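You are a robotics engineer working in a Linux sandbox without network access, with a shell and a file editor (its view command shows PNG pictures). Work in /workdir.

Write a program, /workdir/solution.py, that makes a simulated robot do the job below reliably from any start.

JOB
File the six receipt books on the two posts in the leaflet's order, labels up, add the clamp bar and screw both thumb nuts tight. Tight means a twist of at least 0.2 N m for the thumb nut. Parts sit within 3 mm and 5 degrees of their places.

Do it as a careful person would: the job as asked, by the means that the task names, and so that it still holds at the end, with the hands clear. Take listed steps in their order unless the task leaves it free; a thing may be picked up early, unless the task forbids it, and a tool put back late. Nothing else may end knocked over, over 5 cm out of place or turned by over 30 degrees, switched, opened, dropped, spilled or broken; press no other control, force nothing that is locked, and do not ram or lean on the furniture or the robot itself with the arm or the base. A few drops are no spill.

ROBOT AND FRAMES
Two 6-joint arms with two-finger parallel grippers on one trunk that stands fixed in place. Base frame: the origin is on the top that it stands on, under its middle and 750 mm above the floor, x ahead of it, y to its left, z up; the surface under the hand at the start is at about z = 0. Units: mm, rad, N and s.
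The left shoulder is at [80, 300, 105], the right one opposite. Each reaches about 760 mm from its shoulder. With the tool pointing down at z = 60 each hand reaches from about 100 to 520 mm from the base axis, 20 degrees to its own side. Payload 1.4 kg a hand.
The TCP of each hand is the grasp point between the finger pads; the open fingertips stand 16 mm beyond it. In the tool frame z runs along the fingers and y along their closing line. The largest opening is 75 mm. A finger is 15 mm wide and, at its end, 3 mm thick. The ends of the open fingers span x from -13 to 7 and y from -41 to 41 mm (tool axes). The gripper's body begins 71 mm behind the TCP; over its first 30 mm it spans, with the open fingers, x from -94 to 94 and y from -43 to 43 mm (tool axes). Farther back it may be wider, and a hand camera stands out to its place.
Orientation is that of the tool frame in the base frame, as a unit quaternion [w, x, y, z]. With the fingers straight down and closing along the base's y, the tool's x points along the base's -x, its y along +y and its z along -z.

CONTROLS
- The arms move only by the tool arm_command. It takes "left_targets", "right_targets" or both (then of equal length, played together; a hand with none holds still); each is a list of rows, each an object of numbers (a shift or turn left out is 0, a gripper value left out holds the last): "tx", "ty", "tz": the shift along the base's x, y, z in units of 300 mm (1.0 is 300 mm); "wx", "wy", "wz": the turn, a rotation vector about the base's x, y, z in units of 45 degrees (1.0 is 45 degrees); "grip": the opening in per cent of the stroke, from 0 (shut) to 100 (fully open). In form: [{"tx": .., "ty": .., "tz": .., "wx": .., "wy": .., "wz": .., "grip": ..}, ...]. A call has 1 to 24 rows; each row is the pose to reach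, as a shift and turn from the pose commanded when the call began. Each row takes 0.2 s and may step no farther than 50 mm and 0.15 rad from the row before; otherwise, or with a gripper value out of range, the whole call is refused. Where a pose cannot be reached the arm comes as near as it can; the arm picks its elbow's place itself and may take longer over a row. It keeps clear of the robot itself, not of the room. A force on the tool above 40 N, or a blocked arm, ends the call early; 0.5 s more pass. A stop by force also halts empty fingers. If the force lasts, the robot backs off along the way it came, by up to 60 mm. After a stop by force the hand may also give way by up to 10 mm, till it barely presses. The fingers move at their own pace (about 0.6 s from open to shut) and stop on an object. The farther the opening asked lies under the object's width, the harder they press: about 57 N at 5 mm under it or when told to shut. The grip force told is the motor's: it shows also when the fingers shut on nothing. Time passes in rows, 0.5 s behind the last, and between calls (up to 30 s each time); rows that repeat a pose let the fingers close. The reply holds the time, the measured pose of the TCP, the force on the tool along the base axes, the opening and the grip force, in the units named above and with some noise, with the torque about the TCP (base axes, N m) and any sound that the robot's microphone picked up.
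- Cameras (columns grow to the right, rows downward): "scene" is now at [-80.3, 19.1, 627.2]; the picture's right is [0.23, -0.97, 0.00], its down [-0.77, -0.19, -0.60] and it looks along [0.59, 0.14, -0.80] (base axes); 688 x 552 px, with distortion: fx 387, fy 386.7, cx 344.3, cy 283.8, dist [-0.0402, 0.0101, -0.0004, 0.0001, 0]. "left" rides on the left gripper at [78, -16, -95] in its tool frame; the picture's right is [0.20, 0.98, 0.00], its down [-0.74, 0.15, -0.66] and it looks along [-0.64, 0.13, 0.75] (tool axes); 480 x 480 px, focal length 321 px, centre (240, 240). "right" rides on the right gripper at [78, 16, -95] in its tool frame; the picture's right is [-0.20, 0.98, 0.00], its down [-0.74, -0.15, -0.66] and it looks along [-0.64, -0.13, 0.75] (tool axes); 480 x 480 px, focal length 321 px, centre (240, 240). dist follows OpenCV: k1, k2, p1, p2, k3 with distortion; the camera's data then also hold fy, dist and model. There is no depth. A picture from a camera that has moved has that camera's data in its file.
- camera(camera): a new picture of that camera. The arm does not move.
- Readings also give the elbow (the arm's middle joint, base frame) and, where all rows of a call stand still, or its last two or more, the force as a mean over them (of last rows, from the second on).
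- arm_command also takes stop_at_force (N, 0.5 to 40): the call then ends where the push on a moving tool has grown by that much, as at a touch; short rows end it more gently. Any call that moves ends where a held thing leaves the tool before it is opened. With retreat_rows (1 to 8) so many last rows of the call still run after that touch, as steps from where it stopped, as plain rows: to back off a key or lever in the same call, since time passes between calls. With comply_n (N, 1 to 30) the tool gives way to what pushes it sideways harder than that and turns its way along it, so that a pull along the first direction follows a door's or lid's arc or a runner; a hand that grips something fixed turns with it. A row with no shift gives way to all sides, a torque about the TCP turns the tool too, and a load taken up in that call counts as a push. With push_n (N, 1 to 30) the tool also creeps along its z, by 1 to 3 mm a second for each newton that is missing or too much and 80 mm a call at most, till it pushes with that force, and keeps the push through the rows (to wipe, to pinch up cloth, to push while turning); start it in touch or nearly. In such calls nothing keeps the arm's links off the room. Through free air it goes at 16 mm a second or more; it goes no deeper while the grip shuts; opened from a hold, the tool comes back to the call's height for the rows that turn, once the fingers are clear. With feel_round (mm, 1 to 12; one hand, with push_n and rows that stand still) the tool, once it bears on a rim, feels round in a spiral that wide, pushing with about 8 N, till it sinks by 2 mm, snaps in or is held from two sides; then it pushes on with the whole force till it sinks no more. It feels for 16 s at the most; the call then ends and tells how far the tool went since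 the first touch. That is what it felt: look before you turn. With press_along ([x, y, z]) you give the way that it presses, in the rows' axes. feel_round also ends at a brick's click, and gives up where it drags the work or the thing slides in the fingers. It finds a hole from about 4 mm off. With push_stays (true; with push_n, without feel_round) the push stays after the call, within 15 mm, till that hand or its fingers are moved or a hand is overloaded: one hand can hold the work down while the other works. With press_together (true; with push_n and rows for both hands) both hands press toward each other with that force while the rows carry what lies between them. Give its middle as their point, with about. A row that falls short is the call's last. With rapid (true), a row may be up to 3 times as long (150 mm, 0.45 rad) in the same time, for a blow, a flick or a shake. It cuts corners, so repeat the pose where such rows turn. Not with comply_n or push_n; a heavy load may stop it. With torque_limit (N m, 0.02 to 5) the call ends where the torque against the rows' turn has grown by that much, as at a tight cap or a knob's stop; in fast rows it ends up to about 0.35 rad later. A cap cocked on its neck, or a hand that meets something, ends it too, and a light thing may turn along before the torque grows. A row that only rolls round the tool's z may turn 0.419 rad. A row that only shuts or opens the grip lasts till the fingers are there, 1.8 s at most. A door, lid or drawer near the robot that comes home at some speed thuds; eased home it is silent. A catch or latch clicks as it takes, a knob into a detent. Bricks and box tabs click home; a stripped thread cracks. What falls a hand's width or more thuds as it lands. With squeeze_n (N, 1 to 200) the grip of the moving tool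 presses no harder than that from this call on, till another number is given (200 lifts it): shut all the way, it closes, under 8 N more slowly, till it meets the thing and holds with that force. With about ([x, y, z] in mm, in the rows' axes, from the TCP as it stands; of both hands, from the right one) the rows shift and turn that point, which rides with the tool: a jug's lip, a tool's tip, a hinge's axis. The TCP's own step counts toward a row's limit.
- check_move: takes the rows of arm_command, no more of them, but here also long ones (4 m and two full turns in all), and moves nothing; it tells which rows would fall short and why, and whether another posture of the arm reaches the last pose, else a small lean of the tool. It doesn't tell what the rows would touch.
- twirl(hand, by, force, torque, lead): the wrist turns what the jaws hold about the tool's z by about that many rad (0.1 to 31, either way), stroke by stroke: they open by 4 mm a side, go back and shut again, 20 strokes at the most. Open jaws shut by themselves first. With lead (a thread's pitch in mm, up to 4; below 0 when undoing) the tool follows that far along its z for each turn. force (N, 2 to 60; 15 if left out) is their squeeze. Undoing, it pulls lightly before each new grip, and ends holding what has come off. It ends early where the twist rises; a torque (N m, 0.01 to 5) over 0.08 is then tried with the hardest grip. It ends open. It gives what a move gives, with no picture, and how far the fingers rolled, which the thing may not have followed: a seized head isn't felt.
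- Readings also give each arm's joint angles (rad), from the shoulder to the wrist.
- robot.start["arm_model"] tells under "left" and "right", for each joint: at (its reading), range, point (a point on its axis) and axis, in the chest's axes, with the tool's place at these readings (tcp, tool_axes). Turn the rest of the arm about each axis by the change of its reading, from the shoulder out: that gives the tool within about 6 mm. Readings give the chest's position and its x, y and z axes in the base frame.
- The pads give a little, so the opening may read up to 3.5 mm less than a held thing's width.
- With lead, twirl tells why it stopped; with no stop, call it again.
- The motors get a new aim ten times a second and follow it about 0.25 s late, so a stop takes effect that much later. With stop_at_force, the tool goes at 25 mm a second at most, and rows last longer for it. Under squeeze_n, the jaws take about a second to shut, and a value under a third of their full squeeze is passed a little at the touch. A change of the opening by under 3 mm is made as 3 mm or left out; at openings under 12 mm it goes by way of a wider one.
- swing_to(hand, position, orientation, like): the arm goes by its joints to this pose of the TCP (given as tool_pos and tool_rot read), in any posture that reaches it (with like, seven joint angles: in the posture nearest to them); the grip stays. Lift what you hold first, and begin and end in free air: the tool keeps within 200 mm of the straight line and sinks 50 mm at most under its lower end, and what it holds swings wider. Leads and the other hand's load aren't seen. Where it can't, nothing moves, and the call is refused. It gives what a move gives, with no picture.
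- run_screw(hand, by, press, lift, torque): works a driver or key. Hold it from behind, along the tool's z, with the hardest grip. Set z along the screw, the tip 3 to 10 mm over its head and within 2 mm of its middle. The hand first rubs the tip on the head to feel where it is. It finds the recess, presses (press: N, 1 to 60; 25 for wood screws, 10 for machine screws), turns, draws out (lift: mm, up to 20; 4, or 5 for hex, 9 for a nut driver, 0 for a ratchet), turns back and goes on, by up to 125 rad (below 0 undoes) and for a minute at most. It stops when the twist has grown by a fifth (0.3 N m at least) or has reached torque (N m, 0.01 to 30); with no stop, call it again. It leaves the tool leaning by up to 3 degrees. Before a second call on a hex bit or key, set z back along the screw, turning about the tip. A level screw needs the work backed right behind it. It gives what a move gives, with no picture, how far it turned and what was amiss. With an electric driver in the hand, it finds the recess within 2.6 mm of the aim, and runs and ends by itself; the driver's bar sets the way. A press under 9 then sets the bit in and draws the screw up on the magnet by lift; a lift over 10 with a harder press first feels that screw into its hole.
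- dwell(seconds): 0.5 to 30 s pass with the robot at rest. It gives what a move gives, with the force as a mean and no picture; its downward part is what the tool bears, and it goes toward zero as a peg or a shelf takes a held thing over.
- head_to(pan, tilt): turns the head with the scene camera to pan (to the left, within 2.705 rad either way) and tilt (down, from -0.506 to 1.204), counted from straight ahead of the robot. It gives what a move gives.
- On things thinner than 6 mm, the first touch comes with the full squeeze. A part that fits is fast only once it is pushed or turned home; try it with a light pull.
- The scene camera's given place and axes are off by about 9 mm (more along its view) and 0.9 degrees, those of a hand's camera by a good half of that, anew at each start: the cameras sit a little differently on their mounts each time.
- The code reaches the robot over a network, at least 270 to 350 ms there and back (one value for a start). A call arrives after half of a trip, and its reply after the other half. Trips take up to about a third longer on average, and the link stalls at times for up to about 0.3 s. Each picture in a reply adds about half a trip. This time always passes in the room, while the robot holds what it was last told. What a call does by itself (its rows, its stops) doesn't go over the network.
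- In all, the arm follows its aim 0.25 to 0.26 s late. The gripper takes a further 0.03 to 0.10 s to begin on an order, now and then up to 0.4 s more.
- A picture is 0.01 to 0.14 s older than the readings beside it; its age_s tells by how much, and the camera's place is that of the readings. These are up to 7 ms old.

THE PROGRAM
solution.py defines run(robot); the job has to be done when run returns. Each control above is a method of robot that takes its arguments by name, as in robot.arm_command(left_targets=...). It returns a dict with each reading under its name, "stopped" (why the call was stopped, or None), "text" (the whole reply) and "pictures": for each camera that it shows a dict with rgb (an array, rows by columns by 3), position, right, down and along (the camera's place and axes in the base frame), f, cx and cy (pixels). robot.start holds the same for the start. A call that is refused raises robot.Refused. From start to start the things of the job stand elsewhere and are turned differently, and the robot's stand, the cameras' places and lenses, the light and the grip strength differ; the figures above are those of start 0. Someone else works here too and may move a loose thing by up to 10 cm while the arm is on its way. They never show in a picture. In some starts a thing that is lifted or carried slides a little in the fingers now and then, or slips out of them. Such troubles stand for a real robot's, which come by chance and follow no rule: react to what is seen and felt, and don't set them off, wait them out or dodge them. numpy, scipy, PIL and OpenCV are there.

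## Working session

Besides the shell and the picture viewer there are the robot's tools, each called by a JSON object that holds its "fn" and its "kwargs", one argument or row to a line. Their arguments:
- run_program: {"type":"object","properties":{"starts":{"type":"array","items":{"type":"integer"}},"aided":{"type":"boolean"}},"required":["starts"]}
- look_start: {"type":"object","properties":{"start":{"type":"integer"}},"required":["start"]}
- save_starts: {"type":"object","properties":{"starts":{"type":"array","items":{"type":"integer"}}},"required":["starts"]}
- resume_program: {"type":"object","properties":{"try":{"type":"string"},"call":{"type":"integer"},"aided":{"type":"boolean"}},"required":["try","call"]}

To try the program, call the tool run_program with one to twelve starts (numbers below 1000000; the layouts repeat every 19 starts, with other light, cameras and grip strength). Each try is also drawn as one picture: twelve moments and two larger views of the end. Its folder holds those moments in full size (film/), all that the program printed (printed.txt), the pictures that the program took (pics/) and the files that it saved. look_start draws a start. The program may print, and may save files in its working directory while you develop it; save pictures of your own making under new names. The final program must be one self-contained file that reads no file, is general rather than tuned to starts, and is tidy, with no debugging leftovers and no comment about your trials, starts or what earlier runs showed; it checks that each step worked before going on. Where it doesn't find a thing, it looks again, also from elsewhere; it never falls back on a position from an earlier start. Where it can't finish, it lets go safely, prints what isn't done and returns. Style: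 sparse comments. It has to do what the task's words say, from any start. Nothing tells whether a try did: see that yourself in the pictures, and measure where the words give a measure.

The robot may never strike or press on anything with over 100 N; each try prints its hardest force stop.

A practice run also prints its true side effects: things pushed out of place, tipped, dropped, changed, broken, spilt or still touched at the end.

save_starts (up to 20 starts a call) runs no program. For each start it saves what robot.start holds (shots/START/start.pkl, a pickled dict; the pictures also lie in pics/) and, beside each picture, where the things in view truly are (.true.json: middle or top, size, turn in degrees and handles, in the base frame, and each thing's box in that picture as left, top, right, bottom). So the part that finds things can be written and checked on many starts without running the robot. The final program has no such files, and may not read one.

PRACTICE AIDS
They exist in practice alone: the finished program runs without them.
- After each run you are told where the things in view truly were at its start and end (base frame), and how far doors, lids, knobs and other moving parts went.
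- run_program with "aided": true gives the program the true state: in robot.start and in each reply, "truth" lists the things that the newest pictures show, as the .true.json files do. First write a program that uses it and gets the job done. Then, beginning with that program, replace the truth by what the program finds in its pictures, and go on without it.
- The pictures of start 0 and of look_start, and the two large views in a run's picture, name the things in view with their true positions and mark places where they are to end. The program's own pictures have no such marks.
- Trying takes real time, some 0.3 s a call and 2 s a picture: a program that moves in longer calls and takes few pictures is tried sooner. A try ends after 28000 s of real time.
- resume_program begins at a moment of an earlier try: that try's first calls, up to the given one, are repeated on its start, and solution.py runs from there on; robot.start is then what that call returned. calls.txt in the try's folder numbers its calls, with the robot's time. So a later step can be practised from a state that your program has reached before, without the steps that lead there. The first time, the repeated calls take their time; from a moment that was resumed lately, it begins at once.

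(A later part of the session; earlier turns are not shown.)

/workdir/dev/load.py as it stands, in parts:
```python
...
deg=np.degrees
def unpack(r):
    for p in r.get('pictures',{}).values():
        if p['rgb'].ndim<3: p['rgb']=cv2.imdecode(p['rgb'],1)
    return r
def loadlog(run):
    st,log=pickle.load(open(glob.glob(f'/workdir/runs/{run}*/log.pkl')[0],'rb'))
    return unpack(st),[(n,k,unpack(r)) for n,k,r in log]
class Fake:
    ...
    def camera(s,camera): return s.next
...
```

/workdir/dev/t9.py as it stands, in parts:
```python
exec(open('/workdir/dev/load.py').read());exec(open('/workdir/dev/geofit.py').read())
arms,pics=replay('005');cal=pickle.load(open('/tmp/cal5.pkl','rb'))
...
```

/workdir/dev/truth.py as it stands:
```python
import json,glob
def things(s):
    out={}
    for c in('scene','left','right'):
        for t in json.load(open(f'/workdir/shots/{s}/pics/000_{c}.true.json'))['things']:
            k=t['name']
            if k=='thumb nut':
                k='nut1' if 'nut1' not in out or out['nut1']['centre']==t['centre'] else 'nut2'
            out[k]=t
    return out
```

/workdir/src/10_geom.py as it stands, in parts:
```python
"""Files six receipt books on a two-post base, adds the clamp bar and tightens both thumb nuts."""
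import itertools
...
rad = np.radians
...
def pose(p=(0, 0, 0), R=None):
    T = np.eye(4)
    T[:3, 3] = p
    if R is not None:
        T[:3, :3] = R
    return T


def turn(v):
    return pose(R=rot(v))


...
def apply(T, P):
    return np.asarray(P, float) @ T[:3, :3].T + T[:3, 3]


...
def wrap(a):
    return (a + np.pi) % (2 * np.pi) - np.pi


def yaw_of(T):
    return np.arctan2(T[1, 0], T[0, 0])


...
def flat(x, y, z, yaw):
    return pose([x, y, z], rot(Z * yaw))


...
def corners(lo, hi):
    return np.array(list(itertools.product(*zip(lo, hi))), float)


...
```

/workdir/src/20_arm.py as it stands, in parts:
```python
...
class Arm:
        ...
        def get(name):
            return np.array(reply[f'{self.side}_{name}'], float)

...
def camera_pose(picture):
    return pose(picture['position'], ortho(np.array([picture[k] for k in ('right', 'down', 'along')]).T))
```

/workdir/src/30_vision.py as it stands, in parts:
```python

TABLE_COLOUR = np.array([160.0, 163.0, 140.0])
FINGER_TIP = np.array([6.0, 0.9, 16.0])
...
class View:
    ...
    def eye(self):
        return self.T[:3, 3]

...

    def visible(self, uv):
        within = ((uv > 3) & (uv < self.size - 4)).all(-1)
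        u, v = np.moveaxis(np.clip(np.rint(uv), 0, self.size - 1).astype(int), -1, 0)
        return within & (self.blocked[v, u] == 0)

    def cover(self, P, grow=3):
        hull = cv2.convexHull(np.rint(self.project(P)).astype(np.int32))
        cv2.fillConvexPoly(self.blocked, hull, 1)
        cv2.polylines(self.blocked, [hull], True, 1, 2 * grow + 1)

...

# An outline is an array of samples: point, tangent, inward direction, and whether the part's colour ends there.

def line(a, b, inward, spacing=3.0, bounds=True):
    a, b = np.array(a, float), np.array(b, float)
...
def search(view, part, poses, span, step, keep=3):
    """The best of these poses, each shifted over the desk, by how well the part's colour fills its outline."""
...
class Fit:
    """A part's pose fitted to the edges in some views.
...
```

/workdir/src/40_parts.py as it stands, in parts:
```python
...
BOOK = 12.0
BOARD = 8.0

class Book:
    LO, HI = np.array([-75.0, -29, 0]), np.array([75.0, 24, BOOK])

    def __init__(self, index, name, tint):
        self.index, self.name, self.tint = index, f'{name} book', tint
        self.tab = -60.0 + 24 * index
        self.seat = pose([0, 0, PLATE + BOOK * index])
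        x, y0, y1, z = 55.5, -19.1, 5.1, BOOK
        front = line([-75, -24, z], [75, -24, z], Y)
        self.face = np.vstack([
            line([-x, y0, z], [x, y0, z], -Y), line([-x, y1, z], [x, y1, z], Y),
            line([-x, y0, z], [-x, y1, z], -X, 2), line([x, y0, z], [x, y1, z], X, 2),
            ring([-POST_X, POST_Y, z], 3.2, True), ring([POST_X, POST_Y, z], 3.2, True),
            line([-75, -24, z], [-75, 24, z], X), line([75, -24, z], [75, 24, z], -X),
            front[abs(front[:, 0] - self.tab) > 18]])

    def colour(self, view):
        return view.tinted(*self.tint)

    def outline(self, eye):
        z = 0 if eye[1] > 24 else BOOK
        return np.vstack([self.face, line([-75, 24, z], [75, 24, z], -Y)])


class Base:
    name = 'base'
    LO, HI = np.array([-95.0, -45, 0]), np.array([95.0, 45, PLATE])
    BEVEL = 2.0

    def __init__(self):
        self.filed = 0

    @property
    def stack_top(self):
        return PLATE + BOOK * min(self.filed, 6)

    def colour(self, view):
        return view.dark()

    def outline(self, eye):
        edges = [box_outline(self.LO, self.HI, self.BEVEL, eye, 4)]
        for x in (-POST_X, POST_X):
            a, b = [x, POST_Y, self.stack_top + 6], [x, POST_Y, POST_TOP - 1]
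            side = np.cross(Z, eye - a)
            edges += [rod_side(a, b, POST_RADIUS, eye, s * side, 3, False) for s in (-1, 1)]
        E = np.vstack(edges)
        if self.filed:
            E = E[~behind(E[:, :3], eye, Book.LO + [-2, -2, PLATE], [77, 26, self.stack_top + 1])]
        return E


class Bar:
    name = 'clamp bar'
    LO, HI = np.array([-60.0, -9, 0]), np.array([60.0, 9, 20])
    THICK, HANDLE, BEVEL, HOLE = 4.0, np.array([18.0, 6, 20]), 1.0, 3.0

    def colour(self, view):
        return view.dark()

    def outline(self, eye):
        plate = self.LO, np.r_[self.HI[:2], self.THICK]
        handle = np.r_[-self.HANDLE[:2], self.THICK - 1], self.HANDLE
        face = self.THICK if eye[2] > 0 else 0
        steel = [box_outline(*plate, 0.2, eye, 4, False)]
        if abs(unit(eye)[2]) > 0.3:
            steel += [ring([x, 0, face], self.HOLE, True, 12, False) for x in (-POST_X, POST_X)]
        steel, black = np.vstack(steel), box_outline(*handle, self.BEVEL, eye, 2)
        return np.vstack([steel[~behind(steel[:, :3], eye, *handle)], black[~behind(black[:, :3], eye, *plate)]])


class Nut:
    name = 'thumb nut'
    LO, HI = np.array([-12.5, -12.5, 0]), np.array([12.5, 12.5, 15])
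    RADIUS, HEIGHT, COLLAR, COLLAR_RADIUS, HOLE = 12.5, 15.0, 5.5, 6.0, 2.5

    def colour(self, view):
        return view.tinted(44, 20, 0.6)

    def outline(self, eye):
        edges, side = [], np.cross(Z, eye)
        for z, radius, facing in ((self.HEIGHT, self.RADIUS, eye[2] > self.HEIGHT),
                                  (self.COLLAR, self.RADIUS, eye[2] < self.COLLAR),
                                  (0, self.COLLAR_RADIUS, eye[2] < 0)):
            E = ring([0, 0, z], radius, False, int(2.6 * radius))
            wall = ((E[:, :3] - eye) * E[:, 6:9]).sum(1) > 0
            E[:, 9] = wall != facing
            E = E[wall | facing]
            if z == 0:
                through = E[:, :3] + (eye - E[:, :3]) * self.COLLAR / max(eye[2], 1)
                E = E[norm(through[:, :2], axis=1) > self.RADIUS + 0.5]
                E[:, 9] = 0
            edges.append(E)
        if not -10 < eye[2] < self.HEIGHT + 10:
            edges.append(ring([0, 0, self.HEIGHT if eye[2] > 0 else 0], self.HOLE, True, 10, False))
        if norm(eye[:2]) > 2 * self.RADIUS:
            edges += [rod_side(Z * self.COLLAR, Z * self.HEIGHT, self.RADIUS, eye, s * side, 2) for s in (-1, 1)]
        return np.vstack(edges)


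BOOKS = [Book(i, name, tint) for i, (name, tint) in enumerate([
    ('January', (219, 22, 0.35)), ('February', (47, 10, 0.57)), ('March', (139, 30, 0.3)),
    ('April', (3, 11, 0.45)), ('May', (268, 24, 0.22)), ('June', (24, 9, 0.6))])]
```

View /workdir/pics/a.png

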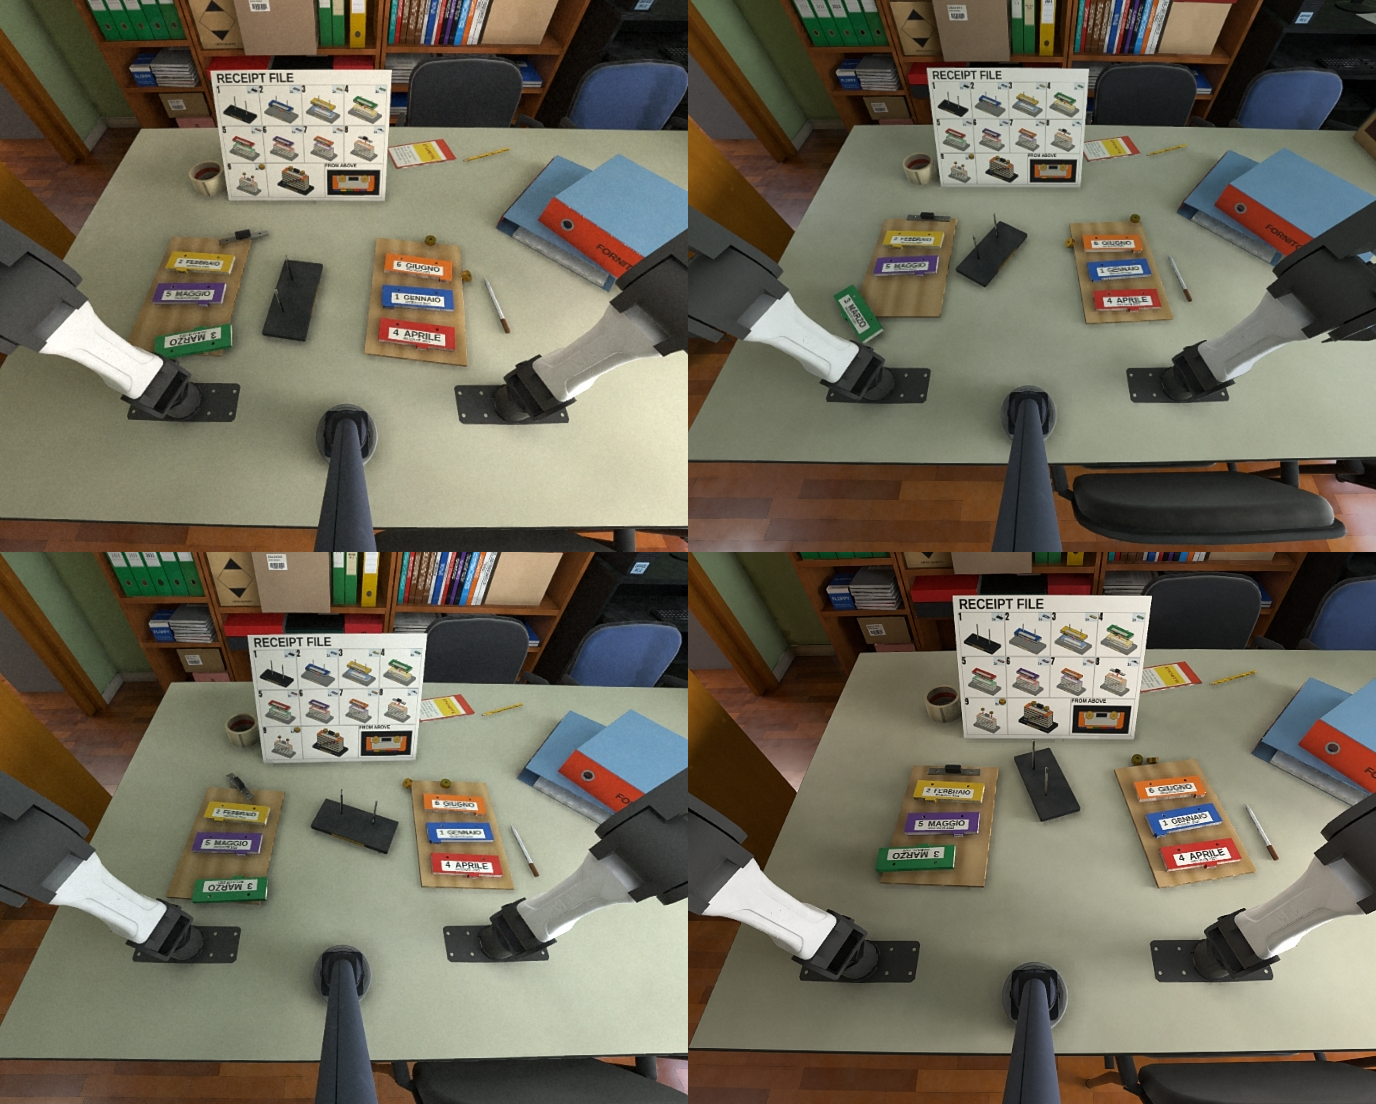

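```bash
cd /workdir; python3 - <<'E'
s=open('src/30_vision.py').read()
a=s.index("TABLE_COLOUR =");b=s.index("    @property\n    def eye")
s=s[:a]+'''DESK_COLOUR = np.array([160.0, 163.0, 140.0])
FINGER_TIP = np.array([5.0, 1.5, 16.0])
FINGER_SECTIONS = [(16, -6, 7, 2.5), (-14, -23, 7, 9), (-62, -75, 8, 30)]


def ramp(x, at, width):
    return np.clip((x - at) / width + 0.5, 0, 1)


def sample(image, uv):
    uv = np.asarray(uv, np.float32)
    return cv2.remap(image, uv, None, cv2.INTER_LINEAR, borderMode=cv2.BORDER_REPLICATE)


def off_desk_colour(pixels):
    return norm((pixels + 1) / (pixels + 1).sum(-1, keepdims=True) - DESK_COLOUR / DESK_COLOUR.sum(), axis=-1)


class View:
    """A picture with the pose of its camera."""

    def __init__(self, picture, T):
        self.T = T
        self.focal = np.array([picture['f'], picture.get('fy', picture['f'])])
        self.centre = np.array([picture['cx'], picture['cy']]) - 0.5
        self.dist = np.array(picture.get('dist', np.zeros(5)), float)
        self.raw = cv2.GaussianBlur(picture['rgb'].astype(np.float32), (0, 0), 0.6)
        self.size = np.array(self.raw.shape[1::-1])
        self.blocked = np.zeros(self.raw.shape[:2], np.uint8)
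        self.solids = []

    def desk_pixels(self):
        """A sample of the pixels that lie over the work area."""
        v, u = np.mgrid[0:self.size[1]:3, 0:self.size[0]:3].reshape(2, -1)
        keep = (self.blocked[v, u] == 0) & in_work_area(self.ground(np.c_[u, v], 0))
        return self.raw[v[keep], u[keep]]

    def balance(self, cast):
        """Takes out the camera's colour cast and sets the brightness by the desk top."""
        pixels = self.desk_pixels() * cast
        desk = pixels[(off_desk_colour(pixels) < 0.022) & (pixels.mean(1) > 60)]
        level = DESK_COLOUR.mean() / np.median(desk.mean(1)) if len(desk) > 400 else 1.1
        self.image = self.raw * np.float32(cast * level)
        self.hue, self.saturation, self.value = cv2.split(cv2.cvtColor(self.image / 255, cv2.COLOR_RGB2HSV))
        self.maps = {}
        return self

'''+s[b:]
s=s.replace('''    def visible(self, uv):''','''    def ground(self, uv, z):
        """Where the pixels' rays meet the height z."""
        xy = (uv - self.centre) / self.focal
        r2 = (xy ** 2).sum(-1, keepdims=True)
        xy = xy / (1 + self.dist[0] * r2 + self.dist[1] * r2 ** 2)
        ray = np.concatenate([xy, np.ones_like(r2)], -1) @ self.T[:3, :3].T
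        return self.eye + ray * (z - self.eye[2]) / np.minimum(ray[..., 2:], -1e-3)

    def visible(self, uv):''')
s=s.replace('''

# An outline is''','''

def in_work_area(P):
    x, y = P[..., 0], abs(P[..., 1])
    return (x > 70) & (np.hypot(x - 60, y - 300) < 580) & (y < 600) & (np.hypot(x - 60, y - 300) > 65)


def colour_cast(views):
    """The channel gains that give the desk top its own colour."""
    pixels = np.vstack([view.desk_pixels() for view in views])
    pixels, cast = pixels[(pixels.mean(1) > 80) & (pixels.mean(1) < 200)], np.ones(3)
    for spread in (0.1, 0.06, 0.04, 0.025, 0.02):
        desk = pixels[off_desk_colour(pixels * cast) < spread]
        if len(desk) > 100:
            cast = np.median(DESK_COLOUR / (desk + 1) * desk.mean(1, keepdims=True), 0) / DESK_COLOUR.mean()
    return cast


# An outline is''')
s+='''

def patches(view, part):
    """Desk positions of the colour patches that may be the part."""
    mask = np.uint8((part.colour(view) > 0.5) & (view.blocked == 0))
    mask = cv2.morphologyEx(mask, cv2.MORPH_OPEN, np.ones((3, 3), np.uint8))
    _, labels, stats, middles = cv2.connectedComponentsWithStats(mask)
    found = []
    for label in np.nonzero(stats[1:, 4] >= 16)[0] + 1:
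        P = view.ground(middles[label], 15)
        size = stats[label, 4] * (norm(P - view.eye) / view.focal[0]) ** 2 / part.AREA
        if in_work_area(P) and 0.15 < size < 4:
            found.append((abs(np.log(size)), P[:2]))
            if size > 1.6:
                pixels = np.argwhere(labels == label)[:, ::-1]
                along = (pixels - middles[label]) @ np.linalg.svd(pixels - middles[label], False)[2][0]
                found += [(1, view.ground(pixels[half].mean(0), 15)[:2]) for half in (along < 0, along > 0)]
    return [xy for _, xy in sorted(found, key=lambda f: f[0])[:8]]


def match(view, part, xy, keep=4, sigma=(30, 30, 4, 3, 3, 20)):
    """Fits of the ways the part may lie near xy, best first."""
    found = search(view, part, [pose([*xy, 0]) @ T for T in part.LYING], 8 * part.STEP, part.STEP, keep)
    scale = view.focal[0] / norm(np.r_[xy, 0] - view.eye)
    reaches = (8, 5, 3, 2, 2) if scale * part.STEP > 2.5 else (4, 3, 2, 2)
    fits = [Fit([view], part, T, reaches, sigma=sigma) for filled, T in found if filled > 0.2]
    return sorted(fits, key=lambda fit: -fit.score)
'''
open('src/30_vision.py','w').write(s)

s=open('src/40_parts.py').read()
s=s.replace('''class Book:
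    LO, HI = np.array([-75.0, -29, 0]), np.array([75.0, 24, BOOK])
''','''def resting(rolls, yaws, middle):
    """Poses about the origin: rolls are (angle about the part's x, height of its middle)."""
    return [flat(0, 0, z, rad(yaw)) @ turn(X * rad(roll)) @ pose(-Z * middle) for roll, z in rolls for yaw in yaws]


class Book:
    LO, HI = np.array([-75.0, -29, 0]), np.array([75.0, 24, BOOK])
    AREA, STEP, LYING = 4000, 3.0, resting([(0, BOARD)], range(0, 360, 10), 0)
''')
s=s.replace('''    BEVEL = 2.0
''','''    AREA, STEP, LYING = 14000, 3.0, resting([(0, 0)], range(0, 360, 10), 0)
    BEVEL = 2.0
''')
s=s.replace('''    THICK, HANDLE,''','''    AREA, STEP = 600, 1.5
    LYING = resting([(0, 17)], range(0, 180, 10), 10) + resting([(99, 8)], range(0, 360, 10), 10)
    THICK, HANDLE,''')
s=s.replace('''    RADIUS, HEIGHT,''','''    AREA, STEP = 500, 1.5
    LYING = (resting([(0, 7.5), (0, 15.5), (180, 7.5)], [0], 7.5)
             + resting([(20, 9), (48, 11), (90, 12.5), (130, 11)], range(0, 360, 30), 7.5))
    RADIUS, HEIGHT,''')
open('src/40_parts.py','w').write(s)
E
cat > dev/t10.py <<'E'
exec(open('/workdir/dev/load.py').read());exec(open('/workdir/dev/truth.py').read())
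import sys
for s in range(19,29):
    st,log=loadlog(f'006_start{s}');pic=log[-1][2]['pictures']['scene'];tr=things(s%19);t0=time.time()
    v=View(pic,camera_pose(pic));c=colour_cast([v]);v.balance(c);out=[]
    base=Base()
    for part,key in [(base,'post file base')]+[(b,b.name.lower().replace('book','receipt book')) for b in BOOKS]+[(Bar(),'clamp bar'),(Nut(),'nut1')]:
        F=[match(v,part,xy) for xy in patches(v,part)];F=sorted([f for f in F if f],key=lambda f:-f[0].score)
        if not F: out.append(part.name[:3]+' NONE');continue
        if key=='nut1':
            out.append('nut '+' '.join(f"{f[0].score:.2f}/{min(norm(apply(f[0].T,[0,0,7.5])[:2]-tr[k]['centre'][:2]) for k in('nut1','nut2')):.0f}" for f in F));continue
        f=F[0][0];t=tr[key];e=norm(apply(f.T,(part.LO+part.HI)/2)[:2]-t['centre'][:2]);ey=deg(wrap(yaw_of(f.T)-rad(t['yaw'])))
        flip=max([g.score for g in F[0] if abs(wrap(yaw_of(g.T)-yaw_of(f.T)))>2]+[0])
        out.append(f"{part.name[:3]} {f.score:.2f}({flip:.2f}) {e:.0f} {ey:.0f}"+(f" [{F[1][0].score:.2f}]" if len(F)>1 else ''))
        if key!='clamp bar': v.cover(apply(f.T,corners(part.LO,part.HI)),1)
    print(s,f'{time.time()-t0:.1f}s',' | '.join(out))
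E
python3 dev/t10.py
```

```text
19 1.6s bas 0.85(0.58) 6 -1 | Jan 0.87(0.53) 7 0 | Feb 0.68(0.33) 15 -2 | Mar 0.65(0.40) 10 -1 | Apr 0.85(0.52) 6 0 | May 0.79(0.49) 13 -2 | Jun 0.65(0.38) 8 -0 | cla 0.74(0.00) 14 177 [0.49] | nut 0.84/11 0.80/12
20 1.9s bas 0.82(0.59) 20 0 | Jan 0.68(0.35) 17 0 | Feb 0.67(0.34) 18 1 | Mar 0.87(0.52) 11 0 | Apr 0.88(0.53) 17 1 | May 0.71(0.43) 16 0 | Jun 0.63(0.38) 18 -0 | cla 0.82(0.00) 24 180 [0.67] | nut 0.91/17 0.70/21
21 1.7s bas 0.90(0.61) 7 -0 | Jan 0.64(0.39) 4 1 | Feb 0.68(0.35) 13 -2 | Mar 0.62(0.39) 10 -1 | Apr 0.82(0.52) 3 1 | May 0.69(0.41) 11 -2 | Jun 0.64(0.38) 5 2 | cla 0.66(0.00) 17 4 [0.51] | nut 0.92/8 0.81/8
22 2.0s bas 0.91(0.61) 13 -1 | Jan 0.90(0.53) 18 -1 | Feb 0.75(0.44) 12 -1 | Mar 0.88(0.52) 14 -1 | Apr 0.83(0.52) 17 -1 | May 0.79(0.50) 12 -1 | Jun 0.75(0.42) 18 -1 | cla 0.80(0.53) 9 179 [0.80] | nut 0.93/18 0.93/19
23 2.2s bas 0.86(0.72) 8 0 | Jan 0.78(0.49) 8 0 | Feb 0.66(0.32) 10 1 | Mar 0.74(0.45) 6 -0 | Apr 0.88(0.52) 7 1 | May 0.76(0.43) 8 0 | Jun 0.63(0.38) 9 -0 | cla 0.79(0.00) 15 -1 [0.79] | nut 0.86/13 0.86/12 0.54/850
24 2.1s bas 0.93(0.74) 2 -0 | Jan 0.83(0.51) 15 1 | Feb 0.69(0.35) 15 -3 | Mar 0.87(0.52) 7 -3 | Apr 0.86(0.53) 12 1 | May 0.67(0.22) 7 -4 | Jun 0.63(0.41) 14 1 | cla 0.71(0.00) 20 179 [0.66] | nut 0.78/15 0.74/24
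25 1.9s bas 0.96(0.60) 8 -0 | Jan 0.88(0.52) 3 1 | Feb 0.76(0.45) 8 -2 | Mar 0.84(0.49) 8 -1 | Apr 0.90(0.52) 3 1 | May 0.82(0.57) 7 -2 | Jun 0.68(0.38) 5 0 | cla 0.79(0.00) 7 177 [0.79] | nut 0.76/3 0.62/1
26 1.7s bas 0.93(0.56) 7 -1 | Jan 0.74(0.47) 3 0 | Feb 0.79(0.42) 4 -2 | Mar 0.87(0.51) 4 -1 | Apr 0.84(0.53) 1 0 | May 0.86(0.51) 4 -1 | Jun 0.63(0.39) 0 -0 [0.37] | cla 0.62(0.00) 4 179 [0.47] | nut 0.82/3 0.77/3
27 1.4s bas 0.92(0.57) 17 -0 | Jan 0.67(0.37) 14 -1 | Feb 0.65(0.37) 17 -0 | Mar 0.82(0.50) 13 -0 | Apr 0.85(0.52) 12 0 | May 0.70(0.43) 16 -1 | Jun 0.61(0.40) 16 -2 | cla 0.69(0.00) 21 179 [0.65] | nut 0.91/28 0.87/23
28 2.0s bas 0.90(0.58) 11 1 | Jan 0.67(0.41) 16 1 | Feb 0.68(0.42) 12 -1 | Mar 0.82(0.52) 10 -0 | Apr 0.85(0.52) 15 1 | May 0.58(0.46) 10 -1 | Jun 0.62(0.38) 16 2 | cla 0.78(0.00) 14 -180 [0.65] | nut 0.79/25 0.75/15
```

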